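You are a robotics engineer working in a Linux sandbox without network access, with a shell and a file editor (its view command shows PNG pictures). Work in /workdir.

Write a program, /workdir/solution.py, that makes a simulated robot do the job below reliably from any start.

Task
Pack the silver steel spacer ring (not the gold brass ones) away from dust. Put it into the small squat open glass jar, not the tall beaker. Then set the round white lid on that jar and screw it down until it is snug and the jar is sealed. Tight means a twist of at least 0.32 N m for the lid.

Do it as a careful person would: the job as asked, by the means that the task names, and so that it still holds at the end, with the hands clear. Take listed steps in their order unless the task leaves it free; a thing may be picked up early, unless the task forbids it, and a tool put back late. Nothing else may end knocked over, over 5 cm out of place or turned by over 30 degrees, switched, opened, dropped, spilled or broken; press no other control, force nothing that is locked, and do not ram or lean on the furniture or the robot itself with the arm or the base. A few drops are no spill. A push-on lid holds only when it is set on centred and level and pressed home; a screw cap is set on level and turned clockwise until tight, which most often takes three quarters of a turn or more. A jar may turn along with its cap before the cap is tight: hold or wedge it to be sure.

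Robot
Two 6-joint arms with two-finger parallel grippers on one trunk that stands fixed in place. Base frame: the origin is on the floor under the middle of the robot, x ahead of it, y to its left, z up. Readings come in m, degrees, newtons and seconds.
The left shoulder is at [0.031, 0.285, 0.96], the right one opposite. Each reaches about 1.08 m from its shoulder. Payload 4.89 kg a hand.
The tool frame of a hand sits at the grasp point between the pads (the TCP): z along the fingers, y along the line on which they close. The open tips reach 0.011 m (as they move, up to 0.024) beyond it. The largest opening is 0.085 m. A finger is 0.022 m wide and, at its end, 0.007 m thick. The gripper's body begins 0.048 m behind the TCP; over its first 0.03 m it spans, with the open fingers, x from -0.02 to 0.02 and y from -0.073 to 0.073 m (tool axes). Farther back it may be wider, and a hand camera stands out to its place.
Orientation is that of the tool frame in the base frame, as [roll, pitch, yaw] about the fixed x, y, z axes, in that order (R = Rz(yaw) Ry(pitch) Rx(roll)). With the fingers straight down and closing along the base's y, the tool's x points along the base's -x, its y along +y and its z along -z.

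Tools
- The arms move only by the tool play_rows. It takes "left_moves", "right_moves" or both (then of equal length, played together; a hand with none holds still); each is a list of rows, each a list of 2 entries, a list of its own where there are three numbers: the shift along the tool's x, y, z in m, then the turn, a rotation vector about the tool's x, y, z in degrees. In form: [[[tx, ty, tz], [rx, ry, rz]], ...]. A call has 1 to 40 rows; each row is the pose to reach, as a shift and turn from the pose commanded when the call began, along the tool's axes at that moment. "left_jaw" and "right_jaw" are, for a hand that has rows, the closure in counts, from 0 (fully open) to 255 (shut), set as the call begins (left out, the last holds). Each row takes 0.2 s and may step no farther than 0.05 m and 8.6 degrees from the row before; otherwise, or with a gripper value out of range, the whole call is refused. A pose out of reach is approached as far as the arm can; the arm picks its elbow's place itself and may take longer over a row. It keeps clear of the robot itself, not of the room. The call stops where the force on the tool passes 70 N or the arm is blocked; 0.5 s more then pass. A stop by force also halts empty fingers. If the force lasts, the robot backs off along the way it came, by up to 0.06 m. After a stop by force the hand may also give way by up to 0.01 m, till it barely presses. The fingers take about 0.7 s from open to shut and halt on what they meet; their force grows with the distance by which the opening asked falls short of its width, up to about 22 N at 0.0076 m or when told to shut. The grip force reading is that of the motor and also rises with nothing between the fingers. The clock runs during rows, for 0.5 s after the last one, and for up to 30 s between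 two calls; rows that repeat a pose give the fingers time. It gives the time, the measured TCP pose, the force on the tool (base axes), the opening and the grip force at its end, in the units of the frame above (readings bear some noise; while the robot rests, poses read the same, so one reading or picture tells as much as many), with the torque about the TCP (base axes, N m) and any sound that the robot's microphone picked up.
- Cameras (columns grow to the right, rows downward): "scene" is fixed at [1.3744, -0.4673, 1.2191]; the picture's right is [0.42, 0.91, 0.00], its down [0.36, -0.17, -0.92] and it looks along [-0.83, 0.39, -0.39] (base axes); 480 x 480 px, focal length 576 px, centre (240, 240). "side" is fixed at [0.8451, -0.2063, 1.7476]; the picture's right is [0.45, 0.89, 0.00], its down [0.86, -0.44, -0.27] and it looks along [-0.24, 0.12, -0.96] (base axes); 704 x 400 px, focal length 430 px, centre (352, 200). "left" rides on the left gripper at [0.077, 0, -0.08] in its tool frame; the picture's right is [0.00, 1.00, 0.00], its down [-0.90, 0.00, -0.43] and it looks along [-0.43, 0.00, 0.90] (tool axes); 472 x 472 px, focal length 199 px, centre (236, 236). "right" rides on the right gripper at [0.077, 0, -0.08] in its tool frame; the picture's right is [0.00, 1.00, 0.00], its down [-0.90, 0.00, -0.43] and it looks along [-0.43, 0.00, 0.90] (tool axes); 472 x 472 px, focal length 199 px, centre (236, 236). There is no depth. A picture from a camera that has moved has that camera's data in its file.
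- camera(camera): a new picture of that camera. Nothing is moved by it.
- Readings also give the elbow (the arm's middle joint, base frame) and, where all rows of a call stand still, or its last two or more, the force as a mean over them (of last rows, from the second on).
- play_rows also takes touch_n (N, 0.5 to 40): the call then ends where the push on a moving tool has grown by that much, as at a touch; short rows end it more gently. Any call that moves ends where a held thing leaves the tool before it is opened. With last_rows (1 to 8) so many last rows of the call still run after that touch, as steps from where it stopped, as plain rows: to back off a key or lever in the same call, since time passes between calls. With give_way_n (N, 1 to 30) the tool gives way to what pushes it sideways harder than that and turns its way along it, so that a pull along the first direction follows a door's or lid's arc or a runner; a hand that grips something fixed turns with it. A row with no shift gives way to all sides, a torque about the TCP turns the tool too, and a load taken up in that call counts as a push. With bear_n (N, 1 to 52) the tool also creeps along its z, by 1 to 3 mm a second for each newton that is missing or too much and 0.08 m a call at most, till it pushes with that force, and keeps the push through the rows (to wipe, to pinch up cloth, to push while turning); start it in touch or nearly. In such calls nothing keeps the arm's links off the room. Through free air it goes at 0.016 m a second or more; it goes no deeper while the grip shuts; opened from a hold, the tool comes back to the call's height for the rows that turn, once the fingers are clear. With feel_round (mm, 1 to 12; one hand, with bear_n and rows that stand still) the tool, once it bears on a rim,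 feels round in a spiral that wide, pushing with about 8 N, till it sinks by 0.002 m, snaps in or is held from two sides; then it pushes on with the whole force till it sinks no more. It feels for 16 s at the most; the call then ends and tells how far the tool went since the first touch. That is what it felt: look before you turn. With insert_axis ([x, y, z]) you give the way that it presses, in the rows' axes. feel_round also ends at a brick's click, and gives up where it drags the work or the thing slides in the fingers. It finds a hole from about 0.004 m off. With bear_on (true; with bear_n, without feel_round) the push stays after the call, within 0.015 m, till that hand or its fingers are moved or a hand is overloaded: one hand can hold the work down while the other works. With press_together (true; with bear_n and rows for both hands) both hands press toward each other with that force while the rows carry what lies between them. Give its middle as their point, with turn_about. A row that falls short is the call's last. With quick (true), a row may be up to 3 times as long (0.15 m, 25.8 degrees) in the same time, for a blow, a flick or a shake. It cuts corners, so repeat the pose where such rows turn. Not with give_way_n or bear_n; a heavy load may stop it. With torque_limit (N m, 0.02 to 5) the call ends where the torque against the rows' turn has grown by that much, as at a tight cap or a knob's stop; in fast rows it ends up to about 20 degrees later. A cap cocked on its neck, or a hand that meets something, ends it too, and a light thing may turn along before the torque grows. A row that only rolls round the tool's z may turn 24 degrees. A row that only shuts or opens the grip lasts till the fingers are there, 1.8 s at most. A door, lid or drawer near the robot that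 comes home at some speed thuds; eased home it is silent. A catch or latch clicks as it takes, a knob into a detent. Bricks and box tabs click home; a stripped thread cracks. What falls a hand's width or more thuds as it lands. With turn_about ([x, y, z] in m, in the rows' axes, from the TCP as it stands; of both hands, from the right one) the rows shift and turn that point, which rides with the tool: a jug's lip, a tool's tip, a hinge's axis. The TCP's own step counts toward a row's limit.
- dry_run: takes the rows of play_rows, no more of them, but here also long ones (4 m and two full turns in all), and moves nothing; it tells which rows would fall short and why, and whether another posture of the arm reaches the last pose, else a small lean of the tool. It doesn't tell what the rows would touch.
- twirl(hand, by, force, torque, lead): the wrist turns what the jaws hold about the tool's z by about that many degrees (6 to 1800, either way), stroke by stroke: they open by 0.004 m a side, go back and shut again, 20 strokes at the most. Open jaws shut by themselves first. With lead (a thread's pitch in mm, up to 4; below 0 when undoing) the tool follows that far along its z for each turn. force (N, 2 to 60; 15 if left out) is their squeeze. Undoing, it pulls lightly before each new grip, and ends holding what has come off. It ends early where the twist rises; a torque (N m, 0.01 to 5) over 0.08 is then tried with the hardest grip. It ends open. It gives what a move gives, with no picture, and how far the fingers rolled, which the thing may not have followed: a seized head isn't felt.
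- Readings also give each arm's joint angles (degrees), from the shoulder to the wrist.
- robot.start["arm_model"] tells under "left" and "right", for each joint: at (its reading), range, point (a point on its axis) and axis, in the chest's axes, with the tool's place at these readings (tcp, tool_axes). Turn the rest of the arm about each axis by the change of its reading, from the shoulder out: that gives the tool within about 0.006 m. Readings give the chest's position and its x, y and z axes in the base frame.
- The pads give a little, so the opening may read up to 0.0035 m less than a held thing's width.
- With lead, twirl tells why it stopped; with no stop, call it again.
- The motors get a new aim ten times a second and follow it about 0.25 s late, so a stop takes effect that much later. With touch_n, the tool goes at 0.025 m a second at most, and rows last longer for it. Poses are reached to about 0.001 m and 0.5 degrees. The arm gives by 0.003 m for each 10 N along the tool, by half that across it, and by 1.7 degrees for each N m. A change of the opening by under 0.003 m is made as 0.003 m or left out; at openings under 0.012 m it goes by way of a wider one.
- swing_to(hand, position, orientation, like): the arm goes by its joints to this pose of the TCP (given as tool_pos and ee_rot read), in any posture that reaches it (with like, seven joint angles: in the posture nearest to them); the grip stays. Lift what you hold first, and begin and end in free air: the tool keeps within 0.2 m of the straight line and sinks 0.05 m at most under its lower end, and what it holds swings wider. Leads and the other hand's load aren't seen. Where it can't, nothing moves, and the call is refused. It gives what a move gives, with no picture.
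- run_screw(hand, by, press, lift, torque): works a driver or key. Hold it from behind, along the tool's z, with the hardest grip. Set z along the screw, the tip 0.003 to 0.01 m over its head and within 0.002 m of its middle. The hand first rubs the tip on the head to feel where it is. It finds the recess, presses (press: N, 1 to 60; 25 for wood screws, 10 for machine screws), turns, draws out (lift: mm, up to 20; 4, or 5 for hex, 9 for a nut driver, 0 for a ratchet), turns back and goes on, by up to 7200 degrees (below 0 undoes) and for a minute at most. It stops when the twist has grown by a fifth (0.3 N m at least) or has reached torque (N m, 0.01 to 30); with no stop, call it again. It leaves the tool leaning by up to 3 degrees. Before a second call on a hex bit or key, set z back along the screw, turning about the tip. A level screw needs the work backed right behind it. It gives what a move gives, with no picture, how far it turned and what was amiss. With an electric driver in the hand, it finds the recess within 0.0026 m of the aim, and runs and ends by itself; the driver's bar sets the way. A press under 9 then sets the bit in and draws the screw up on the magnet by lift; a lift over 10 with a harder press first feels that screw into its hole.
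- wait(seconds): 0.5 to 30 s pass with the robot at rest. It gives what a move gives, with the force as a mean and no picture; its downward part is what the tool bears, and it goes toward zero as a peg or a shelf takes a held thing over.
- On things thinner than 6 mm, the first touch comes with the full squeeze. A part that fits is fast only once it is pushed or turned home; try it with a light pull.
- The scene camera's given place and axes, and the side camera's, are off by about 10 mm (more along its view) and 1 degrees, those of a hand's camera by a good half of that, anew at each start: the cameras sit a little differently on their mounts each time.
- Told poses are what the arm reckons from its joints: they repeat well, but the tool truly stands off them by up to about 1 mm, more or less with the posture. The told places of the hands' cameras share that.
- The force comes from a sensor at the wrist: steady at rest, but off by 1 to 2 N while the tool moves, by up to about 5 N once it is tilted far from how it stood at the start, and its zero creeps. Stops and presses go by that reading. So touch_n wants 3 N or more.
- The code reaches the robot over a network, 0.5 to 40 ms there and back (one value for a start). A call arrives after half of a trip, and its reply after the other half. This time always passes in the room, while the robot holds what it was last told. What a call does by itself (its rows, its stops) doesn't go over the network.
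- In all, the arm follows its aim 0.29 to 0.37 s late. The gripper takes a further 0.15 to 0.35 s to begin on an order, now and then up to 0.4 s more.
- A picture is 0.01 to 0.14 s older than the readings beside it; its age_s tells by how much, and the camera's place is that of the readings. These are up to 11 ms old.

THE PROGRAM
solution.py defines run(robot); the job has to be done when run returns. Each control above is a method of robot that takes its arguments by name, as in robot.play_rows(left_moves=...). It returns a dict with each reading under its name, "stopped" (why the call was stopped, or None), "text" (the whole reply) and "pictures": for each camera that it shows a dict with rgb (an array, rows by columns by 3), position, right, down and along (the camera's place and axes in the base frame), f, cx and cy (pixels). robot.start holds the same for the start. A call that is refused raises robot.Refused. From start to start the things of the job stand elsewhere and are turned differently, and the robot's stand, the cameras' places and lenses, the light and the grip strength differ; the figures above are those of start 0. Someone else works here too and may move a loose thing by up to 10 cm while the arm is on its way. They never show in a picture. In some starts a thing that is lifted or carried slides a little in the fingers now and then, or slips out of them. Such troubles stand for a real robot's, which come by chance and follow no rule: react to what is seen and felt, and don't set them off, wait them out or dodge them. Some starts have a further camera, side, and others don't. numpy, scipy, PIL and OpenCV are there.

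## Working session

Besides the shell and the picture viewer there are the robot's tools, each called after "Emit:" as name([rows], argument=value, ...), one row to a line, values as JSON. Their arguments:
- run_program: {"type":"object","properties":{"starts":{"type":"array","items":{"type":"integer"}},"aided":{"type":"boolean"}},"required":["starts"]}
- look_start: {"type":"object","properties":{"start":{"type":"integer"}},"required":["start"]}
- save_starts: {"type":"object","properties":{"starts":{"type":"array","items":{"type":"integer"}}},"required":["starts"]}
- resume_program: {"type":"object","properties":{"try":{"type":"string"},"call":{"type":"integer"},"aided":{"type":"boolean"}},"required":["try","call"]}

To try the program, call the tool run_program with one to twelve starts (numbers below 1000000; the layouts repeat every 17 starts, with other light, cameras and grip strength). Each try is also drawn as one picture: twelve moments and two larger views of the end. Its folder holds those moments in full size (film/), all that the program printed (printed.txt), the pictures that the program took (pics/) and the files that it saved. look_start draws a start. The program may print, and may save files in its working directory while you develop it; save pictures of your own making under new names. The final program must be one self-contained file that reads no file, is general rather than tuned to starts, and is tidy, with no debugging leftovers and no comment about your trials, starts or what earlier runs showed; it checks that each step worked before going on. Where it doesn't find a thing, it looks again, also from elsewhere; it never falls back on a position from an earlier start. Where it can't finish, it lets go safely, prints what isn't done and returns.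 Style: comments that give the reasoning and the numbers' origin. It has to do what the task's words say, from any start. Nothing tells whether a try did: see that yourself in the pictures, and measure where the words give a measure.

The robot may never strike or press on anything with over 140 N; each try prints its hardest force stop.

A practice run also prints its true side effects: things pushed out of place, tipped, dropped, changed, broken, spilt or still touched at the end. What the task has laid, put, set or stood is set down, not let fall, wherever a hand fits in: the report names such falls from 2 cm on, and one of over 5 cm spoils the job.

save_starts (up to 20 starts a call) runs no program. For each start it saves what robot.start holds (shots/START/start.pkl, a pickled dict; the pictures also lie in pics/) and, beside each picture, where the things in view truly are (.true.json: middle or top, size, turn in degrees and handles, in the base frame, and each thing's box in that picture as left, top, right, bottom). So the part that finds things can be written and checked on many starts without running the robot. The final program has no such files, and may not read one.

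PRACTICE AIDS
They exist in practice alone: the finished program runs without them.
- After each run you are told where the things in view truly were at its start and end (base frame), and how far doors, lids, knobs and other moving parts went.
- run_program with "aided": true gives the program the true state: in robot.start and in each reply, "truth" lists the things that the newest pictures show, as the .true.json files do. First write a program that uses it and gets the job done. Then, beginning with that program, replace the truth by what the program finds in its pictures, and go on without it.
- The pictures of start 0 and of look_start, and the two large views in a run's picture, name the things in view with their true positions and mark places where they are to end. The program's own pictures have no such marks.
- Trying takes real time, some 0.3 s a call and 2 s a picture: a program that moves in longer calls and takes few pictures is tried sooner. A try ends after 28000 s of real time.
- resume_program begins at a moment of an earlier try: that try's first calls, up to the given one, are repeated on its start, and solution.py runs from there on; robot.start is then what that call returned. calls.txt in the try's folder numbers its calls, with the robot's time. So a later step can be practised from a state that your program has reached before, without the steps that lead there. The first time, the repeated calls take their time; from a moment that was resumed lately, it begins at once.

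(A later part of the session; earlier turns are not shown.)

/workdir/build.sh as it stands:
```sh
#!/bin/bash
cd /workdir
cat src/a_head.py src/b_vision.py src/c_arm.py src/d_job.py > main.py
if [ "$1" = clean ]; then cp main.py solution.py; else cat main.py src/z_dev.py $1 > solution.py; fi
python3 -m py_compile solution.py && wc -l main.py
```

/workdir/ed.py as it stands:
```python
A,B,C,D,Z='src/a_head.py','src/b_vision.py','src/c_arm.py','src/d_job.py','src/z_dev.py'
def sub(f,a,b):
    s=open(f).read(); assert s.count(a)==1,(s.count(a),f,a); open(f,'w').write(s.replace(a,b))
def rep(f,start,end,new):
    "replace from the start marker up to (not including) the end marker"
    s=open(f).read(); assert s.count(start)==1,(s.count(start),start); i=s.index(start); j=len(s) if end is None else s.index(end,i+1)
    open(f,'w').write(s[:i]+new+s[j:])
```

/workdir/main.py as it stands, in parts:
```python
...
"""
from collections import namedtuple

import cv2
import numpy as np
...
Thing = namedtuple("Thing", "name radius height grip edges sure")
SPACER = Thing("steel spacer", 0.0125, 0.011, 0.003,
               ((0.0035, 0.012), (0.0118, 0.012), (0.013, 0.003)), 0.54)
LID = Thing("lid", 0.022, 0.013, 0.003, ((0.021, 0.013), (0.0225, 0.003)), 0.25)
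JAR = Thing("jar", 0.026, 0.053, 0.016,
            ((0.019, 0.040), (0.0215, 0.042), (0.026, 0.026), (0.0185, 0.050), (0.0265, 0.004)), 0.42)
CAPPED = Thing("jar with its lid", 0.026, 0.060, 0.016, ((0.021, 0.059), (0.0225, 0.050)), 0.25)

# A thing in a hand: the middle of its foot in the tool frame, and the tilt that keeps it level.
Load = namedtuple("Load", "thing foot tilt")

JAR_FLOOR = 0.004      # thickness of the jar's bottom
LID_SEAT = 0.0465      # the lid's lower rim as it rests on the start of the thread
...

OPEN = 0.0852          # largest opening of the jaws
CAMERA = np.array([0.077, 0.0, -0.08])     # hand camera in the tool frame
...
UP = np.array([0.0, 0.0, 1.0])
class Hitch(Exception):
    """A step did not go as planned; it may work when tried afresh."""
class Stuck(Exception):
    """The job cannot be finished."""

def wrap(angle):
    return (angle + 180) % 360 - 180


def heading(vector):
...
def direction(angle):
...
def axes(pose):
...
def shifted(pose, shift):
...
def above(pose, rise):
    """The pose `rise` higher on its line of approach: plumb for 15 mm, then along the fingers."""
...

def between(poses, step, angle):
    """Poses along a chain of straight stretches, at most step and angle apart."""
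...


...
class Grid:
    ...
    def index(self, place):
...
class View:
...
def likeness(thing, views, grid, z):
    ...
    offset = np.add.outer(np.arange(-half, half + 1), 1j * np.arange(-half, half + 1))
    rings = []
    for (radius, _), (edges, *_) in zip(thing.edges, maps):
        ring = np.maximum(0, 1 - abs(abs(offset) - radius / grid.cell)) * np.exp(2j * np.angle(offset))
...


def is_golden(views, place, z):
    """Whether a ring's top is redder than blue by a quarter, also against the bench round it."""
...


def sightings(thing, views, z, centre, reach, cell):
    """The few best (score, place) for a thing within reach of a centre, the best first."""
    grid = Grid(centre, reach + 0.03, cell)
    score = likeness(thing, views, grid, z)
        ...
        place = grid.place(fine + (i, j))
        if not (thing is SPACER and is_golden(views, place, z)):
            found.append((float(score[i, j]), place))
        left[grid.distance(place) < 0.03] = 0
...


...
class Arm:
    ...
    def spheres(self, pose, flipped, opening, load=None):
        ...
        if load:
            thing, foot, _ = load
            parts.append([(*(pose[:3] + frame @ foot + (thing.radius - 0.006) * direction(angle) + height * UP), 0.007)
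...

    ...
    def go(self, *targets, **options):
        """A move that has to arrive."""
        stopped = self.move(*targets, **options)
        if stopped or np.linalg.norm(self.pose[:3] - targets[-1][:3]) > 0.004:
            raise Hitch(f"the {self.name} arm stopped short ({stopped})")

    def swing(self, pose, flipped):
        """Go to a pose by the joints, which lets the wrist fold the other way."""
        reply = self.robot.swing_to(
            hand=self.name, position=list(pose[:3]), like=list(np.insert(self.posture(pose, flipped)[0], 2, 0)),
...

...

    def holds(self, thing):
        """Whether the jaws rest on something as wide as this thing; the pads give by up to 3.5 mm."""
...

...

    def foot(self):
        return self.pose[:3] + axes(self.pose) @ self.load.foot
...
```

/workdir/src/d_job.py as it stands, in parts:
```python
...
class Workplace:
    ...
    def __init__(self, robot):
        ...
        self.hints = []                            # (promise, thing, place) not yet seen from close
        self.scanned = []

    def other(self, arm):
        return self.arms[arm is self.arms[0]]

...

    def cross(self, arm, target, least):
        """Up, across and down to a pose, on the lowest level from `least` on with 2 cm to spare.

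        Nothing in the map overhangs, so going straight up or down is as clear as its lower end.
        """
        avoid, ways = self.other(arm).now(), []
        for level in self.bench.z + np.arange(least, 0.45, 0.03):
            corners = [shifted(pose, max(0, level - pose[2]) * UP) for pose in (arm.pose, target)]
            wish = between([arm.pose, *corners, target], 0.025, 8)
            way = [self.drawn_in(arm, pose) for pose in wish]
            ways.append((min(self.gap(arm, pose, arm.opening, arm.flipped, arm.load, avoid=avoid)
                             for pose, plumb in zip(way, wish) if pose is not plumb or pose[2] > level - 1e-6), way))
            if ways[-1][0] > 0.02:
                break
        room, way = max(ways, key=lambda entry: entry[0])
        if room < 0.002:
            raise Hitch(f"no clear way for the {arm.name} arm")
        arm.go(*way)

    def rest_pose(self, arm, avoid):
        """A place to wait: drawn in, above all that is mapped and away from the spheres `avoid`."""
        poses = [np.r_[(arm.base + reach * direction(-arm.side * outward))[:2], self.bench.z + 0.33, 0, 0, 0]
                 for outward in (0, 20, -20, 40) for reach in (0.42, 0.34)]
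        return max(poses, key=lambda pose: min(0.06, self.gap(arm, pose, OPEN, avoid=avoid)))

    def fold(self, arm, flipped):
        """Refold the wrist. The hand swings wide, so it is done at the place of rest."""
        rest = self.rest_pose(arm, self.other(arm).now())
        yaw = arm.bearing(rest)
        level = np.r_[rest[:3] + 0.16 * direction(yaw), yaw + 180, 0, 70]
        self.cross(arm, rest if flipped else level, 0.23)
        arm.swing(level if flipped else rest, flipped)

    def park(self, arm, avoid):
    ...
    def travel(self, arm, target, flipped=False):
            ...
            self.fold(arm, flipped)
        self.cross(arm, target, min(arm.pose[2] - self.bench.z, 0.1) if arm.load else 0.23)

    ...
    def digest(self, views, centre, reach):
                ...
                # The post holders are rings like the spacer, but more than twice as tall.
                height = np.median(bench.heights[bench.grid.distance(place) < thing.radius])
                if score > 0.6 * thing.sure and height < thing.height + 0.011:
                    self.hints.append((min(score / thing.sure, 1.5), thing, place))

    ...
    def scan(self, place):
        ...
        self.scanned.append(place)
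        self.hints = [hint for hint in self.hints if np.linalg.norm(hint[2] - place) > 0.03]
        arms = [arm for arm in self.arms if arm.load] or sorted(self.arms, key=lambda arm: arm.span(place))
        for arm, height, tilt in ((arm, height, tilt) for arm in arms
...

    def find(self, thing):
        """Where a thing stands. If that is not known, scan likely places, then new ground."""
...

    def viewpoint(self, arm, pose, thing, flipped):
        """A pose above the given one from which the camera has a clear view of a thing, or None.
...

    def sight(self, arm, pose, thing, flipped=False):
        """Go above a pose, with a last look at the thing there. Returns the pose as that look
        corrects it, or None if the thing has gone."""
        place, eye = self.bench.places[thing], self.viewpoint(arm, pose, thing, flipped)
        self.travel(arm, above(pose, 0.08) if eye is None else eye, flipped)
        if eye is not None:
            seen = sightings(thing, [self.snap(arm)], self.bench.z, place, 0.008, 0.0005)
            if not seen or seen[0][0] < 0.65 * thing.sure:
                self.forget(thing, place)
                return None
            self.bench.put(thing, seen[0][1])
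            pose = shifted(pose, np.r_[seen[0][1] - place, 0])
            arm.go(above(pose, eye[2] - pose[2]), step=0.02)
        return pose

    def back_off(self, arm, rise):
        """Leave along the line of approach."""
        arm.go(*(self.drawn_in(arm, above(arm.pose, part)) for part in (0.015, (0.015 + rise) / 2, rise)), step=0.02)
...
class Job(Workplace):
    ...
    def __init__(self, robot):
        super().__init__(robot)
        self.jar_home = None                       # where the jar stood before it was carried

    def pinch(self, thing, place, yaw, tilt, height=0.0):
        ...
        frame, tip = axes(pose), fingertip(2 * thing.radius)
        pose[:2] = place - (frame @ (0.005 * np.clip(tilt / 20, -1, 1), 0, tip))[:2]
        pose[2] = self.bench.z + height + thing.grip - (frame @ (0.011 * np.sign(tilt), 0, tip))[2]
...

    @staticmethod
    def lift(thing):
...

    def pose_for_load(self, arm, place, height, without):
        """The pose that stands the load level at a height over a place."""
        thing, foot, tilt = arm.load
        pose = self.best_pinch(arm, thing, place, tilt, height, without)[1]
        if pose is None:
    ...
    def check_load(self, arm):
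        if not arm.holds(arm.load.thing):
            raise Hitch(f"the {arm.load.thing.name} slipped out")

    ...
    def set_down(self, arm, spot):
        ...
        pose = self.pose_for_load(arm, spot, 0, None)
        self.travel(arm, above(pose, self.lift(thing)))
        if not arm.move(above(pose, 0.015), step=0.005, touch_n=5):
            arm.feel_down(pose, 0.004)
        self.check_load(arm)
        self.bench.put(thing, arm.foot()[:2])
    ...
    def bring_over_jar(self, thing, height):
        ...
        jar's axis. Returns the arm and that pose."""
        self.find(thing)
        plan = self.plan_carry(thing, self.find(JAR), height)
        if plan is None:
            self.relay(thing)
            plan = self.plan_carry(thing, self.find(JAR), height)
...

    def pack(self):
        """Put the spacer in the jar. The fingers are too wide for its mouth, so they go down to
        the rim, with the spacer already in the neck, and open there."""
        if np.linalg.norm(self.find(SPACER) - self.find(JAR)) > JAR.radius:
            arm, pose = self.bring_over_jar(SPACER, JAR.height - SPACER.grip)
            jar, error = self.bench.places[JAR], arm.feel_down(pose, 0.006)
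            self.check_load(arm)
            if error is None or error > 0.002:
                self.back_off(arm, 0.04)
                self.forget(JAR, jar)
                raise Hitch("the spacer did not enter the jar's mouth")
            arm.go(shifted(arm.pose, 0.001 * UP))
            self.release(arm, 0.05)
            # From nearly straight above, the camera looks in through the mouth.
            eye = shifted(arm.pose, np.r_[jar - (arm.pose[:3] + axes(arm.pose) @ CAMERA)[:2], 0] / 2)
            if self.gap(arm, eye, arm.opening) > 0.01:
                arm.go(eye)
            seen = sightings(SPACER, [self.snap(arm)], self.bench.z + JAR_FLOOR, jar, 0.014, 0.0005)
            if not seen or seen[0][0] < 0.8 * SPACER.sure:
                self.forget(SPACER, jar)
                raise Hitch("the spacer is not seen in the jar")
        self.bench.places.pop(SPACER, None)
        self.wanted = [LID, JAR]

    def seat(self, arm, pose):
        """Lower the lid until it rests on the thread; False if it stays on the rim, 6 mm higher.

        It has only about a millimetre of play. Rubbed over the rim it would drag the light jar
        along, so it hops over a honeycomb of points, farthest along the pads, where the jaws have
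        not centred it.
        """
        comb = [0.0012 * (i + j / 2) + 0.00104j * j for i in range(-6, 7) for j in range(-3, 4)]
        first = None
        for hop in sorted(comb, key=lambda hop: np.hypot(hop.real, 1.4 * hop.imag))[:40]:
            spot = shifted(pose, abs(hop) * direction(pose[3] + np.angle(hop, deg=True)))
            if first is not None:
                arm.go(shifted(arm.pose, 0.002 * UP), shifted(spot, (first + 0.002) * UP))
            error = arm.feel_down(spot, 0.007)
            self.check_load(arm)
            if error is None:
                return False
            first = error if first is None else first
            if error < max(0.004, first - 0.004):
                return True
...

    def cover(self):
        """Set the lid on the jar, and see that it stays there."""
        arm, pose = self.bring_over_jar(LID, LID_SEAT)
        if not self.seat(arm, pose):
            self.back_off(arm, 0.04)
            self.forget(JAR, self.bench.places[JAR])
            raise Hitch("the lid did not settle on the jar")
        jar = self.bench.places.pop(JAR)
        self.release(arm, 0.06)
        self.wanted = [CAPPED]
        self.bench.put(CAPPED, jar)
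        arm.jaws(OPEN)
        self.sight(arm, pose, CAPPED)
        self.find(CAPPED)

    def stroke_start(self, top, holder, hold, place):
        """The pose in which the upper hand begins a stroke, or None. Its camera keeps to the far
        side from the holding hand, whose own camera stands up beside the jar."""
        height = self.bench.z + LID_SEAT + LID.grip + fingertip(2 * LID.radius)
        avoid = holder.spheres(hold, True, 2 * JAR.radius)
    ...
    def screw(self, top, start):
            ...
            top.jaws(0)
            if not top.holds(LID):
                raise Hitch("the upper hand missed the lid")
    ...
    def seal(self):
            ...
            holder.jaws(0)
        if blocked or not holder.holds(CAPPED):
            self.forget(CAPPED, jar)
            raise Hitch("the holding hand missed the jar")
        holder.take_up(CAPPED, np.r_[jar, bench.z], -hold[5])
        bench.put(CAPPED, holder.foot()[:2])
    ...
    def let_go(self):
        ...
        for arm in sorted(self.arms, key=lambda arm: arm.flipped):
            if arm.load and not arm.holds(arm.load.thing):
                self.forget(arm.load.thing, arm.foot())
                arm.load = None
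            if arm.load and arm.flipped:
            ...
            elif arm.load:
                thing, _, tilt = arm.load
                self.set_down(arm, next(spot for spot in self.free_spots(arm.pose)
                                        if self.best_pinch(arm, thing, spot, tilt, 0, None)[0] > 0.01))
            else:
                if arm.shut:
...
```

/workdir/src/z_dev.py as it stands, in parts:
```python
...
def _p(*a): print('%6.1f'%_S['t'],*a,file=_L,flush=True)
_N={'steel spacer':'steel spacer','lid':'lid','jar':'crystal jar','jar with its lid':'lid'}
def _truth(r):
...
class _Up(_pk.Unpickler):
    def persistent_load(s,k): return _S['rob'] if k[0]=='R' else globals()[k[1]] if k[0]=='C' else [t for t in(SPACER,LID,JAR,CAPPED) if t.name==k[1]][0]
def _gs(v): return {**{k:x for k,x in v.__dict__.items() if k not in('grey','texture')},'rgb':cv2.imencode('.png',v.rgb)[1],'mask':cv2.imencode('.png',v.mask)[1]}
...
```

View /workdir/v/m.png

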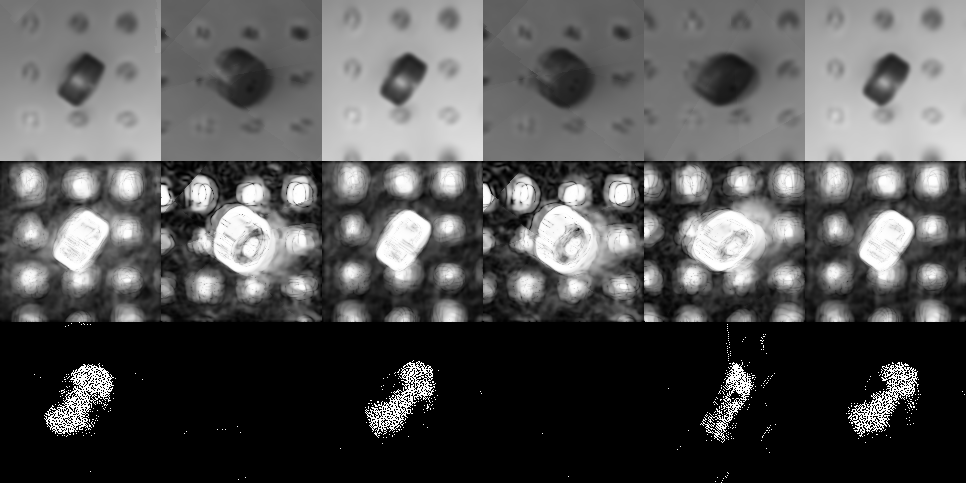

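```bash
cd /workdir; cp -r src src_018; python3 - <<'E'
from ed import *
sub(A,'''# A thing in a hand: the middle of its foot in the tool frame, and the tilt that keeps it level.
Load = namedtuple("Load", "thing foot tilt")
''','''# After a fall, the spacer may stand on its edge and the lid may lie open side up.
ON_EDGE = Thing("spacer on its edge", 0.0135, 0.025, 0.003, ((0.0125, 0.0125),), 0.35)
UPTURNED = Thing("upturned lid", 0.022, 0.013, 0.003, ((0.0195, 0.013), (0.0225, 0.013), (0.0225, 0.003)), 0.25)
FORMS = (SPACER, ON_EDGE), (LID, UPTURNED), (JAR,), (CAPPED,)

# A thing in a hand: the middle of its foot in the tool frame, the tilt that keeps it level, and
# the opening at which the jaws rest on it.
Load = namedtuple("Load", "thing foot tilt width")
''')
sub(A,'''def wrap(angle):''','''def forms_of(thing):
    return next(forms for forms in FORMS if thing in forms)


def wrap(angle):''')
sub(A,'''def between(''','''def pitched(pose, angle, point):
    """The pose with its tilt grown by an angle, about a level line through a point."""
    result = np.r_[pose[:5], pose[5] - angle]
    result[:3] = point + axes(result) @ axes(pose).T @ (pose[:3] - point)
    return result


def between(''')
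rep(B,'''    rings = []
    for (radius, _)''','''def is_golden''','''    distance = abs(offset) * grid.cell

    def mean(image, weights):
        return cv2.filter2D(np.float32(image), -1, weights / abs(weights).sum())

    rings = []
    for (radius, _), (edges, *_) in zip(thing.edges, maps):
        ring = np.maximum(0, 1 - abs(distance - radius) / grid.cell)
        rings.append(sum(cv2.filter2D(part(edges).copy(), -1, part(ring * np.exp(2j * np.angle(offset))) / ring.sum())
                         for part in (np.real, np.imag)))
    _, busy, light, count = maps[0]
    if thing is JAR:
        score = np.mean(rings, 0)
    elif thing is SPACER:       # both the bore and the outline must be there
        score = np.sqrt(np.maximum(rings[0], 0) * np.maximum(rings[1] + rings[2], 0) / 2)
    elif thing is ON_EDGE:      # its round side mirrors the room: a lone dark block on the bench
        around = (distance > 0.02) & (distance < 0.03)
        dark = np.clip((mean(light, around) - light - 0.1) / 0.3, 0, 1)
        score = mean(dark, np.maximum(0, 0.016 - distance)) - mean(dark, around)
    else:                       # the lid's disc is blank and at least 70 % as light as the bench
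        disc = distance < (0.011 if thing is UPTURNED else 0.017)
        score = (rings[0] + rings[1] + rings[0 if len(rings) == 2 else 2]) / 3
        score += np.minimum(0, mean(light, disc) + (0.55 if thing is UPTURNED else 0.35)) - mean(busy, disc)
    return score * (count >= min(3, len(views)))


''')
rep(B,'''def sightings(''','''    grid = Grid(centre, reach + 0.03''','''def is_hollow(views, place, z):
    """Whether a lid's far side is darker than its near side, as where the inner wall shows.

    The wall is a third darker than the disc; on the closed side the two are alike to 1 %.
    """
    grid = Grid(place, 0.025, 0.001)
    offsets = grid.place(np.moveaxis(np.indices((grid.size,) * 2), 0, -1)) - place
    rim, shades = abs(grid.distance(place) - 0.017) < 0.002, []
    for view in views:
        if view.covers(grid, z + LID.height)[rim].all():
            far = offsets @ direction(heading(place - view.camera()[0][:2]))[:2]
            plan = view.flat(view.grey, grid, z + LID.height)
            shades.append(plan[rim & (far < -0.012)].mean() - plan[rim & (far > 0.012)].mean())
    return len(shades) > 0 and np.mean(shades) > 0.12


def sightings(thing, views, z, centre, reach, cell):
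    """The few best (score, place) for a thing within reach of a centre, the best first."""
''')
sub(B,'''        if not (thing is SPACER and is_golden(views, place, z)):
''','''        if thing in forms_of(SPACER):
            genuine = not is_golden(views, place, z)
        else:                   # a single steep view does not show the inner wall
            genuine = thing is JAR or len(views) == 1 or is_hollow(views, place, z) == (thing is UPTURNED)
        if genuine:
''')
sub(C,'thing, foot, _ = load','thing, foot = load[:2]')
rep(C,'''    def holds(''','''    def foot(''','''    def grips(self, thing):
        """Whether the jaws rest on something as wide as this thing; the pads give by up to 3.5 mm."""
        least = SPACER.height if thing is ON_EDGE else 2 * thing.radius
        return least - 0.0045 < self.width < 2 * thing.radius + 0.002

    def take_up(self, thing, foot):
        """Note that the jaws hold a thing whose foot is at this point; they have centred it."""
        self.load = Load(thing, axes(self.pose).T @ (foot - self.pose[:3]) * (1, 0, 1), -self.pose[5], self.width)

    def has_load(self):
        """Whether the jaws still rest where they took the load, or on the spacer in another way."""
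        return abs(self.width - self.load.width) < 0.003 or self.load.thing is ON_EDGE and self.grips(ON_EDGE)

''')
rep(C,'''        stopped = self.move(*targets, **options)
        if stopped or''','''    def swing(''','''        stopped = self.move(*targets, **options)
        if not stopped and np.linalg.norm(self.pose[:3] - targets[-1][:3]) > 0.002:
            stopped = self.move(targets[-1], **options)          # a long move may not have settled
        if stopped or np.linalg.norm(self.pose[:3] - targets[-1][:3]) > 0.004:
            raise Hitch(f"the {self.name} arm stopped short ({stopped})")

''')
sub(D,'''        self.scanned = []

    def other''','''        self.scanned = []
        self.was_bare = None                       # the map's free cells before anything was lifted

    def other''')
rep(D,'''    def cross(''','''    def rest_pose''','''    def cross(self, arm, target, least):
        """Go to a pose along a straight track, at the height `least` or, where the map asks for
        it, as much higher as leaves 15 mm to spare (less near an end that has less itself).

        Nothing in the map overhangs, so going straight up or down is as clear as its lower end.
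        """
        avoid = self.other(arm).now()

        def room(pose, z):
            pose = self.drawn_in(arm, np.r_[pose[:2], z, pose[3:]])
            return self.gap(arm, pose, arm.opening, arm.flipped, arm.load, avoid=avoid)

        ends = [(end, max(0.003, room(end, end[2]))) for end in (arm.pose, target)]
        track = [arm.pose] + between([arm.pose, np.r_[target[:2], arm.pose[2], target[3:]]], 0.02, 8)
        levels = []
        for pose in track:
            spare = min(0.015, *(own + 0.2 * np.linalg.norm(pose[:2] - end[:2]) - 0.001 for end, own in ends))
            rooms = {}
            for z in self.bench.z + np.arange(least, 0.45, 0.015):
                rooms[z] = room(pose, z)
                if rooms[z] > spare:
                    break
            levels.append(max(rooms, key=rooms.get))
        # Ramps of 45 degrees begin a step early, since the lagging arm cuts corners.
        levels[0], levels[-1] = max(levels[0], arm.pose[2] - 0.02), max(levels[-1], target[2] - 0.02)
        steps = abs(np.subtract.outer(np.arange(len(track)), np.arange(len(track))))
        levels = (levels - 0.02 * np.maximum(steps - 1, 0)).max(1)
        if min(map(room, track, levels)) < 0.001:
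            raise Hitch(f"no clear way for the {arm.name} arm")
        track = [np.r_[pose[:2], z, pose[3:]] for pose, z in zip(track, levels)]
        arm.go(*(self.drawn_in(arm, pose) for pose in between([arm.pose, *track, target], 0.03, 8.1)))

''')
sub(D,'''min(arm.pose[2] - self.bench.z, 0.1) if arm.load else 0.23)''','''arm.pose[2] - arm.foot()[2] + LIFT if arm.load else 0.23)''')
sub(A,'''OPEN = 0.0852 ''','''LIFT = 0.02            # a carried thing clears the rings and the lid, which are 13 mm high
OPEN = 0.0852 ''')
sub(D,'''                height = np.median(bench.heights[bench.grid.distance(place) < thing.radius])
                if score > 0.6 * thing.sure and height < thing.height + 0.011:
''','''                cells = bench.grid.distance(place) < thing.radius
                low = np.median(bench.heights[cells]) < thing.height + 0.011
                # What has tumbled lies where nothing lay before.
                new = thing not in (ON_EDGE, UPTURNED) or self.was_bare[cells].mean() > 0.7
                if score > 0.6 * thing.sure and low and new:
''')
sub(D,'''np.linalg.norm(hint[2] - place) > 0.03]
        arms''','''np.linalg.norm(hint[2] - place) > 0.06]
        arms''')
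rep(D,'''    def find(''','''    def viewpoint(''','''    def search(self, forms, place):
        """Scan a place, and enter the first of a thing's forms that is clearly seen near it."""
        views, bench = self.scan(place), self.bench
        near = [hint for hint in self.hints if hint[1] in forms and np.linalg.norm(hint[2] - place) <= 0.06]
        self.hints = [hint for hint in self.hints if not any(hint is entry for entry in near)]
        for _, thing, hinted in sorted(near, key=lambda hint: (forms.index(hint[1]), -hint[0])):
            for score, spot in sightings(thing, views, bench.z, hinted, 0.01, 0.00075)[:1]:
                if score > thing.sure:
                    bench.put(thing, spot)
                    self.hints = [hint for hint in self.hints if hint[1] not in forms]
                    return

    def locate(self, thing):
        """The form in which a thing is on the map. If it is not, scan likely places, then new ground."""
        forms, attempt = forms_of(thing), 0
        while not any(form in self.bench.places for form in forms):
            hints = [hint for hint in self.hints if hint[1] in forms]
            promise, _, place = max(hints, key=lambda hint: hint[0], default=(0, None, None))
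            if promise < 0.85 and (place is None or attempt % 2) and self.unexplored() is not None:
                place = self.unexplored()
            attempt += 1
            if place is None or attempt > 14:
                raise Stuck(f"the {thing.name} was not found")
            self.search(forms, place)
        return next(form for form in forms if form in self.bench.places)

    def find(self, thing):
        return self.bench.places[self.locate(thing)]

    def forget(self, thing, place):
        """A thing is not where it was thought to be; the search for it begins at this place."""
        self.bench.places.pop(thing, None)
        self.hints = [hint for hint in self.hints if hint[1] not in forms_of(thing)]
        self.hints.append((2.0, thing, np.array(place[:2])))
        self.scanned = []

''')
rep(D,'''    def sight(''','''    def back_off''','''    def sight(self, arm, pose, thing, flipped=False):
        """Go above a pose, with a last look at the thing there. Returns the pose as that look
        corrects it, or None if the thing has gone. The level hand's look is too flat to correct by."""
        place, eye = self.bench.places[thing], self.viewpoint(arm, pose, thing, flipped)
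        self.travel(arm, above(pose, 0.08) if eye is None else eye, flipped)
        if eye is not None:
            seen = sightings(thing, [self.snap(arm)], self.bench.z, place, 0.008, 0.0005)
            if not seen or seen[0][0] < 0.65 * thing.sure:
                self.forget(thing, place)
                return None
            if not flipped:
                self.bench.put(thing, seen[0][1])
                pose = shifted(pose, np.r_[seen[0][1] - place, 0])
            arm.go(above(pose, eye[2] - pose[2]), step=0.02)
        return pose

''')
sub(D,'''        self.jar_home = None   ''','''        self.lid_fell_by_jar = False
        self.jar_home = None   ''')
sub(D,'''(0.005 * np.clip(tilt / 20, -1, 1), 0, tip)''','''(0.008 * np.clip(tilt / 35, -1, 1), 0, tip)''')
rep(D,'''    @staticmethod''','''    def pose_for_load''','''    def grasp(self, arm, thing, pose):
        """Pinch a thing on the bench. Beside a flat one the open tips first touch the bench, which
        shows that they stand on either side of it and tells their height."""
        bench, width = self.bench, 2 * thing.radius
        arm.jaws(width + self.PLAY)
        pose = self.sight(arm, pose, thing)
        if pose is None:
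            raise Hitch(f"the {thing.name} has been moved")
        place, slack = bench.places[thing], 0.003 if bench.felt else 0.007
        self.forget(thing, place)
        if thing is CAPPED:
            error = None if arm.move(above(pose, 0.015), pose, step=0.005, touch_n=5) else 0
        elif arm.move(above(pose, 0.015), step=0.005, touch_n=5):
            error = None
        else:
            drop = thing.grip + (fingertip(width) - fingertip(arm.opening)) * -axes(pose)[2, 2]
            error = arm.feel_down(shifted(pose, -drop * UP), slack)
        if error is None or error > slack:
            raise Hitch(f"the fingers did not come down beside the {thing.name}")
        arm.go(shifted(pose, error * UP), step=0.004)
        arm.jaws(0)
        if not arm.grips(thing):
            raise Hitch(f"the jaws missed the {thing.name}")
        arm.take_up(thing, np.r_[place, bench.z + error])
        if not bench.felt:
            bench.felt_at(bench.z + error)

    def pick(self, arm, thing, pose):
        self.grasp(arm, thing, pose)
        self.back_off(arm, LIFT)

''')
sub(D,'''        thing, foot, tilt = arm.load
''','''        thing, foot, tilt, _ = arm.load
''')
sub(D,'''        if not arm.holds(arm.load.thing):
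            raise''','''        if not arm.has_load():
            raise''')
sub(D,'above(pose, self.lift(thing))','above(pose, LIFT)')
sub(D,'''        self.find(thing)
        plan = self.plan_carry(thing, self.find(JAR), height)
        if plan is None:
            self.relay''','''        plan = self.plan_carry(thing, self.find(JAR), height)
        if plan is None:
            self.relay''')
rep(D,'''    def pack(''','''    def seat(''','''    def pack(self):
        """Put the spacer in the jar. The fingers are too wide for its mouth, so they go down to
        the rim, with the spacer already in the neck, and open there."""
        bench, spacer, jar = self.bench, self.locate(SPACER), self.find(JAR)
        if self.was_bare is None:
            self.was_bare = (bench.heights == 0) & (bench.inland > 0)
            self.wanted.append(ON_EDGE)
        if np.linalg.norm(bench.places[spacer] - jar) > JAR.radius:
            arm, pose = self.bring_over_jar(spacer, JAR.height - spacer.grip)
            jar = bench.places[JAR]
            # Shut on the spacer's flat faces, the fingers would fit the mouth and feel no rim.
            error = arm.feel_down(pose, 0.006) if arm.width > 0.02 else 0
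            self.check_load(arm)
            if error is None or error > 0.003:
                self.back_off(arm, 0.04)
                self.forget(JAR, jar)
                raise Hitch("the spacer did not enter the jar's mouth")
            arm.go(shifted(pose, (max(error, 0) + 0.001) * UP), step=0.004)
            self.release(arm, 0.05)
            # From nearly straight above, the camera looks in through the mouth.
            eye = shifted(arm.pose, np.r_[jar - (arm.pose[:3] + axes(arm.pose) @ CAMERA)[:2], 0] / 2)
            if self.gap(arm, eye, arm.opening) > 0.01:
                arm.go(eye)
            seen = sightings(SPACER, [self.snap(arm)], bench.z + JAR_FLOOR, jar, 0.014, 0.0005)
            if not seen or seen[0][0] < 0.8 * SPACER.sure:
                self.forget(SPACER, jar)
                raise Hitch("the spacer is not seen in the jar")
        bench.places.pop(spacer, None)
        self.wanted = [LID, JAR]

    def quarter_turns(self, place, yaw):
        """The poses for turning the lid over at a place, for each of the two quarter turns.

        The hand pitches from 35 degrees, camera down, to -55. The lid's corners swing on a radius
        of 23 mm, so its middle goes up to 28 mm. In between, the lid stands on its edge.
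        """
        middle = np.r_[place, self.bench.z + LID.height / 2]
        first, last = self.pinch(LID, place, yaw, 35), self.pinch(LID, place, yaw, -55)
        raised, standing = (0.028 - LID.height / 2) * UP, (LID.radius - LID.height / 2) * UP
        up = [shifted(pitched(first, -angle, middle), raised) for angle in np.linspace(0, 90, 16)]
        down = [shifted(pitched(last, angle, middle), raised) for angle in np.linspace(90, 0, 16)]
        return ([first, *up, shifted(up[-1], standing - raised)],
                [shifted(down[0], standing - raised), *down, last])

    def turn_over(self):
        """Turn an upturned lid, on the nearest spot that has room for the swinging hand."""
        place = self.bench.places[UPTURNED]
        for spot in chain([place], islice(self.free_spots(place), 0, 600, 5)):
            for arm in sorted(self.arms, key=lambda arm: arm.span(spot)):
                for angle in sorted(range(-150, 151, 15), key=lambda angle: abs(abs(angle) - 90)):
                    first, second = self.quarter_turns(spot, arm.bearing(spot) + angle)
                    poses = [first[-1], above(first[0], 0.08), second[-1], above(second[-1], 0.07), *first[::2]]
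                    if (all(self.gap(arm, pose, OPEN, without=UPTURNED) > 0.008 for pose in poses)
                            and (spot is place or self.carry(UPTURNED, spot))):
                        self.grasp(arm, UPTURNED, first[0])
                        shift = arm.pose[:3] - first[0][:3]
                        return self.roll_lid(arm, *([shifted(pose, shift) for pose in way] for way in (first, second)))
        raise Stuck("no room to turn the lid over")

    def roll_lid(self, arm, first, second):
        """Carry out the quarter turns. The open fingers stay on both sides of the standing lid."""
        for way in first, second:
            if way is second:
                arm.go(*(shifted(pose, way[0][:3] - way[1][:3]) for pose in way[-2:0:-1]))
                arm.jaws(0)
                if not arm.grips(LID):
                    raise Hitch("the lid fell over")
            arm.go(*way[1:-1], step=0.01)
            arm.feel_down(way[-1], 0.003)
            arm.jaws(2 * LID.radius + self.PLAY)
            arm.load = None
        self.back_off(arm, 0.07)

    def lid_lies_seated(self):
        """The lid slipped out beside the jar: feel with shut fingers whether it lies on the mouth.

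        True if it fell right onto the thread. Lying there in any other way, it is taken off.
        """
        jar, bench = self.bench.places[JAR], self.bench
        choices = [(*self.best_pinch(arm, LID, jar, tilt, JAR.height, JAR), arm)
                   for tilt in (0, 10, 20, 30) for arm in self.arms]
        _, pose, arm = max(choices, key=lambda choice: round(choice[0], 3))
        if pose is None:
            return False
        arm.jaws(0)
        self.travel(arm, above(pose, 0.045))
        # Shut tips reach 2 mm farther, so in this pose they would be 1 mm above the jar's rim.
        touched = arm.move(shifted(pose, 0.045 * UP), shifted(pose, -0.006 * UP), step=0.0015, touch_n=4)
        top = arm.pose[2] - pose[2] + JAR.height + 0.001
        self.back_off(arm, 0.04)
        self.lid_fell_by_jar = False
        if not touched or abs(top - CAPPED.height) < 0.002:
            return bool(touched)
        arm.jaws(0.07)
        arm.move(above(pose, 0.015), pose, step=0.004, touch_n=5)
        arm.jaws(0)
        if arm.width > 0.008:
            arm.take_up(LID, np.r_[jar, bench.z + JAR.height - 0.012])     # it may hang that far in
            self.back_off(arm, 0.035)
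        raise Hitch("the lid lay askew on the jar")

''')
sub(D,'error < max(0.004, first - 0.004)','error < max(0.003, first - 0.004)')
rep(D,'''    def cover(''','''    def stroke_start''','''    def cover(self):
        """Set the lid on the jar, and see that it stays there."""
        bench = self.bench
        if not (self.lid_fell_by_jar and self.lid_lies_seated()):
            if self.locate(LID) is UPTURNED:
                self.turn_over()
                if self.locate(LID) is UPTURNED:
                    raise Hitch("the lid still lies open side up")
            self.wanted = [LID, UPTURNED, JAR]
            arm, pose = self.bring_over_jar(LID, LID_SEAT)
            if not self.seat(arm, pose):
                self.back_off(arm, 0.04)
                self.forget(JAR, bench.places[JAR])
                raise Hitch("the lid did not settle on the jar")
            self.release(arm, 0.06)
        self.wanted = [CAPPED]
        bench.put(CAPPED, bench.places.pop(JAR))

''')
s=open(D).read().replace('holder.holds(CAPPED)','holder.grips(CAPPED)').replace('top.holds(LID)','top.grips(LID)').replace(', -hold[5])',')'); open(D,'w').write(s)
sub(D,'''            if arm.load and not arm.holds(arm.load.thing):
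                self.forget(arm.load.thing, arm.foot())
''','''            if arm.load and not arm.has_load():
                self.forget(arm.load.thing, arm.foot())
                if arm.load.thing is LID and JAR in self.bench.places:
                    self.lid_fell_by_jar = np.linalg.norm(arm.foot()[:2] - self.bench.places[JAR]) < 0.07
''')
sub(D,'''                thing, _, tilt = arm.load
                self.set_down(arm, next(spot for spot in self.free_spots(arm.pose)
                                        if self.best_pinch(arm, thing, spot, tilt, 0, None)[0] > 0.01))
''','''                thing, _, tilt, _ = arm.load
                spot = next(spot for spot in self.free_spots(arm.pose)
                            if self.best_pinch(arm, thing, spot, tilt, 0, None)[0] > 0.01)
                self.set_down(arm, spot)
                self.forget(thing, spot)           # whatever went wrong may have upset it
''')
sub(D,'''        if not arm.move(above(pose, 0.015), step=0.005, touch_n=5):
            arm.feel_down(pose, 0.004)
''','''        if arm.feel_down(pose, 0.004) is None:
            arm.feel_down(shifted(pose, -0.012 * UP), 0.006)
''')
sub(D,'''        self.travel(arm, above(pose, LIFT))
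''','''        self.travel(arm, shifted(pose, LIFT * UP))
''')
sub(A,'from collections import namedtuple\n','from collections import namedtuple\nfrom itertools import chain, islice\n')
sub(Z,"'jar with its lid':'lid'}","'jar with its lid':'lid','upturned lid':'lid','spacer on its edge':'steel spacer'}")
sub(Z,"(SPACER,LID,JAR,CAPPED)","(SPACER,LID,JAR,CAPPED,ON_EDGE,UPTURNED)")
sub(Z,"'pick',","'grasp','turn_over','lid_lies_seated',")
E
grep -n 'holds(' src/*.py; cat > t17.py <<'E'
from t15 import *
for d in sorted(glob.glob('runs/018_start*'))+sys.argv[1:]:
    j,R=scans(d); z=j.bench.z; o=[]
    for g in R[:12]:
        T=g[-1].e['T']; c=np.mean([v.e['pose'][:3]+axes(v.e['pose'])[:,2]*0.235 for v in g],0)[:2]
        def S(th,p,g=g,r=0.012):
            s=sightings(th,g,z,p,r,0.00075); return '%.2f(%.0f)'%(s[0][0],1000*np.linalg.norm(s[0][1]-p)) if s else '-'
        for n,t in T.items():
            p=np.array(t['centre'][:2])
            if np.linalg.norm(p-c)>0.1: continue
            if n=='lid':
                if t['centre'][2]<0.77: o.append('L%d:%s/%s'%(t['tilt']>90,S(LID,p),S(UPTURNED,p))+(''.join(S(UPTURNED,p,[v]) for v in g[::2]) if t['tilt']>90 else ''))
            elif n=='crystal jar': o.append('J:%s/%s'%(S(ON_EDGE,p,r=0.03),S(UPTURNED,p)))
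            elif t['tilt']>45 and t['tilt']<135: o.append('E:'+S(ON_EDGE,p)+''.join(S(ON_EDGE,p,[v]) for v in g[::2]))
    print(d[14:],' '.join(o))
E
python3 t17.py
```

```text
1 J:0.27(21)/- L0:0.73(1)/- J:0.28(30)/-
10 J:0.39(19)/- E:0.70(1)0.48(3)0.61(2)0.55(1)0.74(1)0.56(3) L0:0.75(1)/- E:0.71(1)0.57(2)0.71(1)0.49(1)0.62(1)0.58(2) J:0.35(19)/-
11 J:0.53(19)/- L0:0.76(2)/- J:0.24(29)/- J:0.39(21)/- J:0.58(22)/- J:0.31(22)/-
13 J:0.50(21)/- J:0.49(22)/- L0:0.68(0)/-
2 J:0.53(15)/- L0:0.69(1)/-
3 J:0.69(18)/- L0:0.71(1)/- J:0.31(22)/-
4 J:0.73(14)/- L0:0.63(1)/-
5 J:0.44(14)/- L0:0.73(1)/-
6 J:0.36(21)/- L0:0.49(2)/-
7 J:0.24(22)/- L0:0.60(1)/- J:0.22(24)/-
8 J:0.52(10)/- L0:0.69(1)/-
9 J:0.29(19)/- L0:0.72(1)/- L1:-/0.32(1)0.13(1)0.44(1)0.31(2)0.36(1)0.35(1) L1:-/0.30(2)0.26(2)0.35(2)0.35(2)0.42(2)0.16(0) L1:-/0.30(1)0.22(1)0.30(2)0.33(2)0.41(1)0.22(1) J:0.31(18)/- L1:-/0.34(2)0.36(1)0.21(3)0.29(4)0.47(2)0.45(1) J:0.32(19)/-
```

```bash
cd /workdir; python3 - <<'E'
from ed import *
sub(D,'''                new = thing not in (ON_EDGE, UPTURNED) or self.was_bare[cells].mean() > 0.7
''','''                new = thing not in (ON_EDGE, UPTURNED) or self.was_bare[cells].mean() > 0.7
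                # The jar's wall is as dark as the spacer's side.
                new &= thing is not ON_EDGE or np.linalg.norm(place - bench.places.get(JAR, place)) > 0.036
''')
E
cat > probe3.py <<'E'

def _probe(rob):
    global sightings
    job=Job(rob); b=job.bench; job.survey(); job.find(SPACER); job.find(JAR); job.find(LID)
    job.was_bare=(b.heights==0)&(b.inland>0); job.wanted=[SPACER,ON_EDGE,LID,UPTURNED,JAR]
    def stand():
        job.find(SPACER)
        spot=next(s for s in job.free_spots(b.places[SPACER]) if min(a.span(s) for a in job.arms)<0.8 and b.clearance(np.array([[*s,b.z+0.01,0]]),SPACER)>0.079)
        if np.linalg.norm(spot-b.places[SPACER])>0.03: job.carry(SPACER,spot)
        spot=b.places[SPACER]; arm=min(job.arms,key=lambda a:a.span(spot))
        for angle in sorted(range(-150,151,15),key=lambda a:abs(abs(a)-90)):
            first=job.pinch(SPACER,spot,arm.bearing(spot)+angle,45); first=shifted(first,0.004*direction(first[3])*-1); m=np.r_[spot,b.z+0.0055]
            up=[shifted(pitched(first,-a,m),0.018*UP) for a in np.linspace(0,90,16)]
            if all(job.gap(arm,p,OPEN,without=SPACER)>0.004 for p in [above(first,0.08),*up[::3]]): break
        job.grasp(arm,SPACER,first); arm.go(*up,step=0.01); arm.feel_down(shifted(up[-1],-0.009*UP),0.005); job.release(arm,0.07)
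    def invert():
        global sightings
        job.locate(LID)
        if UPTURNED in b.places: return
        keep=sightings; sightings=lambda t,*a: keep(LID if t is UPTURNED else t,*a)
        b.places[UPTURNED]=b.places.pop(LID)
        try: job.turn_over()
        finally: sightings=keep
    for st in (stand,job.pack,invert,job.cover):
        try: job.insist(st)
        except Stuck as e: print('STUCK',e)
        if st==job.pack:
            arm=min(job.arms,key=lambda a:a.span(b.places[JAR])); job.wanted=[LID,UPTURNED,JAR]
    job.withdraw()
_run=_probe
E
./build.sh probe3.py
```

```text
1454 main.py
```

Emit:
run_program(starts=[0,2,4,7], aided=true)

```text
start 0: the program ran to its end; ended at 1320 s after 662 calls; force stops 0; side effects: none; picture: runs/019_start0/film.png
truly, at the start (base frame, m): steel spacer middle [0.814, -0.4, 0.765], turned 159.0 degrees; crystal jar middle [0.73, 0.132, 0.786], turned -114.0 degrees
truly, at the end (base frame, m): steel spacer middle [0.794, -0.5, 0.773], turned 174.0 degrees; crystal jar middle [0.73, 0.131, 0.786], turned -114.0 degrees
truly, parts that move: waveplate lever turns from 0 (shut) to 46 (open) degrees: -0 at the start, -0 to -0 on the way, -0 at the end; upper mirror knob turns from 0 (shut) to 120 (open) degrees: 0 at the start, 0 to 0 on the way, 0 at the end; lower mirror knob turns from 0 (shut) to 120 (open) degrees: 0 at the start, 0 to 0 on the way, 0 at the end; filter wheel turns from 0 (shut) to 270 (open) degrees: 0 at the start, 0 to 0 on the way, 0 at the end; beam shutter slides from 0 (shut) to 25 (open) mm: 0 at the start, 0 to 0 on the way, 0 at the end; meter power button slides from 0 (shut) to 4 (open) mm: -0 at the start, -0 to -0 on the way, -0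 at the end; vent valve knob turns from 0 (shut) to 90 (open) degrees: 0 at the start, 0 to 0 on the way, 0 at the end; pump line valve knob turns from 0 (shut) to 90 (open) degrees: 0 at the start, 0 to 0 on the way, 0 at the end
Once more: the jaws missed the steel spacer
STUCK the steel spacer was not found
Once more: the upturned lid has been moved
Once more: the upturned lid has been moved
Once more: the upturned lid has been moved

start 2: the program ran to its end; ended at 1495 s after 764 calls; force stops 0; side effects: none; picture: runs/019_start2/film.png
truly, at the start (base frame, m): steel spacer middle [0.752, -0.091, 0.765], turned 114.0 degrees; crystal jar middle [0.801, 0.032, 0.786], turned 120.0 degrees; upper mirror knob middle [1.017, -0.132, 0.862], turned to 0.0 degrees (shut 0.0, open 120.0); cured mirror middle [0.983, -0.3, 0.768], turned -98.0 degrees
truly, at the end (base frame, m): steel spacer middle [0.757, -0.1, 0.773], turned -155.0 degrees; crystal jar middle [0.8, 0.032, 0.786], turned 120.0 degrees
truly, parts that move: upper mirror knob turns from 0 (shut) to 120 (open) degrees: 0 at the start, 0 to 0 on the way, 0 at the end; lower mirror knob turns from 0 (shut) to 120 (open) degrees: 0 at the start, 0 to 0 on the way, 0 at the end; waveplate lever turns from 0 (shut) to 46 (open) degrees: -0 at the start, -0 to -0 on the way, -0 at the end; filter wheel turns from 0 (shut) to 270 (open) degrees: 0 at the start, 0 to 0 on the way, 0 at the end; beam shutter slides from 0 (shut) to 25 (open) mm: 0 at the start, 0 to 0 on the way, 0 at the end; laser key switch turns from 0 (shut) to 90 (open) degrees: 0 at the start, 0 to 0 on the way, 0 at the end; pump button slides from 0 (shut) to 4 (open) mm: -0 at the start,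 -0 to -0 on the way, -0 at the end; vent valve knob turns from 0 (shut) to 90 (open) degrees: 0 at the start, 0 to 0 on the way, 0 at the end
Once more: the jaws missed the steel spacer
Once more: the jaws missed the spacer on its edge
Once more: the jaws missed the spacer on its edge
Once more: the fingers did not come down beside the spacer on its edge
STUCK the steel spacer was not found
Once more: the upturned lid has been moved

start 4: the program ran to its end; ended at 1510 s after 767 calls; force stops 0; side effects: crystal jar was pushed out of place; picture: runs/019_start4/film.png
truly, at the start (base frame, m): steel spacer middle [0.78, -0.084, 0.765], turned -83.0 degrees; crystal jar middle [0.81, 0.025, 0.786], turned 100.0 degrees
truly, at the end (base frame, m): steel spacer middle [0.799, -0.181, 0.773], turned -162.0 degrees; crystal jar middle [0.849, -0.034, 0.786], turned 92.0 degrees
truly, parts that move: upper mirror knob turns from 0 (shut) to 120 (open) degrees: 0 at the start, 0 to 0 on the way, 0 at the end; lower mirror knob turns from 0 (shut) to 120 (open) degrees: 0 at the start, 0 to 0 on the way, 0 at the end; waveplate lever turns from 0 (shut) to 46 (open) degrees: -0 at the start, -0 to -0 on the way, -0 at the end; filter wheel turns from 0 (shut) to 270 (open) degrees: 0 at the start, 0 to 0 on the way, 0 at the end; beam shutter slides from 0 (shut) to 25 (open) mm: 0 at the start, 0 to 0 on the way, 0 at the end; pump button slides from 0 (shut) to 4 (open) mm: -0 at the start, -0 to -0 on the way, -0 at the end
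Once more: the fingers did not come down beside the spacer on its edge
Once more: the jaws missed the spacer on its edge
Once more: the jaws missed the spacer on its edge
Once more: the jaws missed the spacer on its edge
Once more: the jaws missed the spacer on its edge
Once more: the jaws missed the spacer on its edge
Once more: the jaws missed the spacer on its edge
Once more: the jaws missed the spacer on its edge
STUCK eight attempts failed
Once more: the upturned lid has been moved
Once more: the left hand cannot bring the lid there

start 7: the program ran to its end; ended at 1459 s after 757 calls; force stops 0; side effects: none; picture: runs/019_start7/film.png
truly, at the start (base frame, m): steel spacer middle [0.795, -0.254, 0.765], turned -78.0 degrees; crystal jar middle [0.815, 0.098, 0.786], turned 19.0 degrees
truly, at the end (base frame, m): steel spacer middle [0.799, -0.221, 0.773], turned -165.0 degrees; crystal jar middle [0.815, 0.098, 0.786], turned 19.0 degrees
truly, parts that move: upper mirror knob turns from 0 (shut) to 120 (open) degrees: 0 at the start, 0 to 0 on the way, 0 at the end; lower mirror knob turns from 0 (shut) to 120 (open) degrees: 0 at the start, 0 to 0 on the way, 0 at the end; waveplate lever turns from 0 (shut) to 46 (open) degrees: -0 at the start, -0 to -0 on the way, -0 at the end; filter wheel turns from 0 (shut) to 270 (open) degrees: 0 at the start, 0 to 0 on the way, 0 at the end; beam shutter slides from 0 (shut) to 25 (open) mm: 0 at the start, 0 to 0 on the way, 0 at the end; vent valve knob turns from 0 (shut) to 90 (open) degrees: 0 at the start, 0 to 0 on the way, 0 at the end
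Once more: the jaws missed the steel spacer
Once more: the right arm stopped short (stopped in row 12 (right hand): the held thing left the tool; the commanded pose is now the measured one)
STUCK the steel spacer was not found
Once more: the upturned lid has been moved
Once more: the upturned lid has been moved
Once more: the upturned lid has been moved
Once more: the upturned lid has been moved
Once more: the upturned lid has been moved
Once more: the upturned lid has been moved
Once more: the upturned lid has been moved
Once more: the upturned lid has been moved
STUCK eight attempts failed
```

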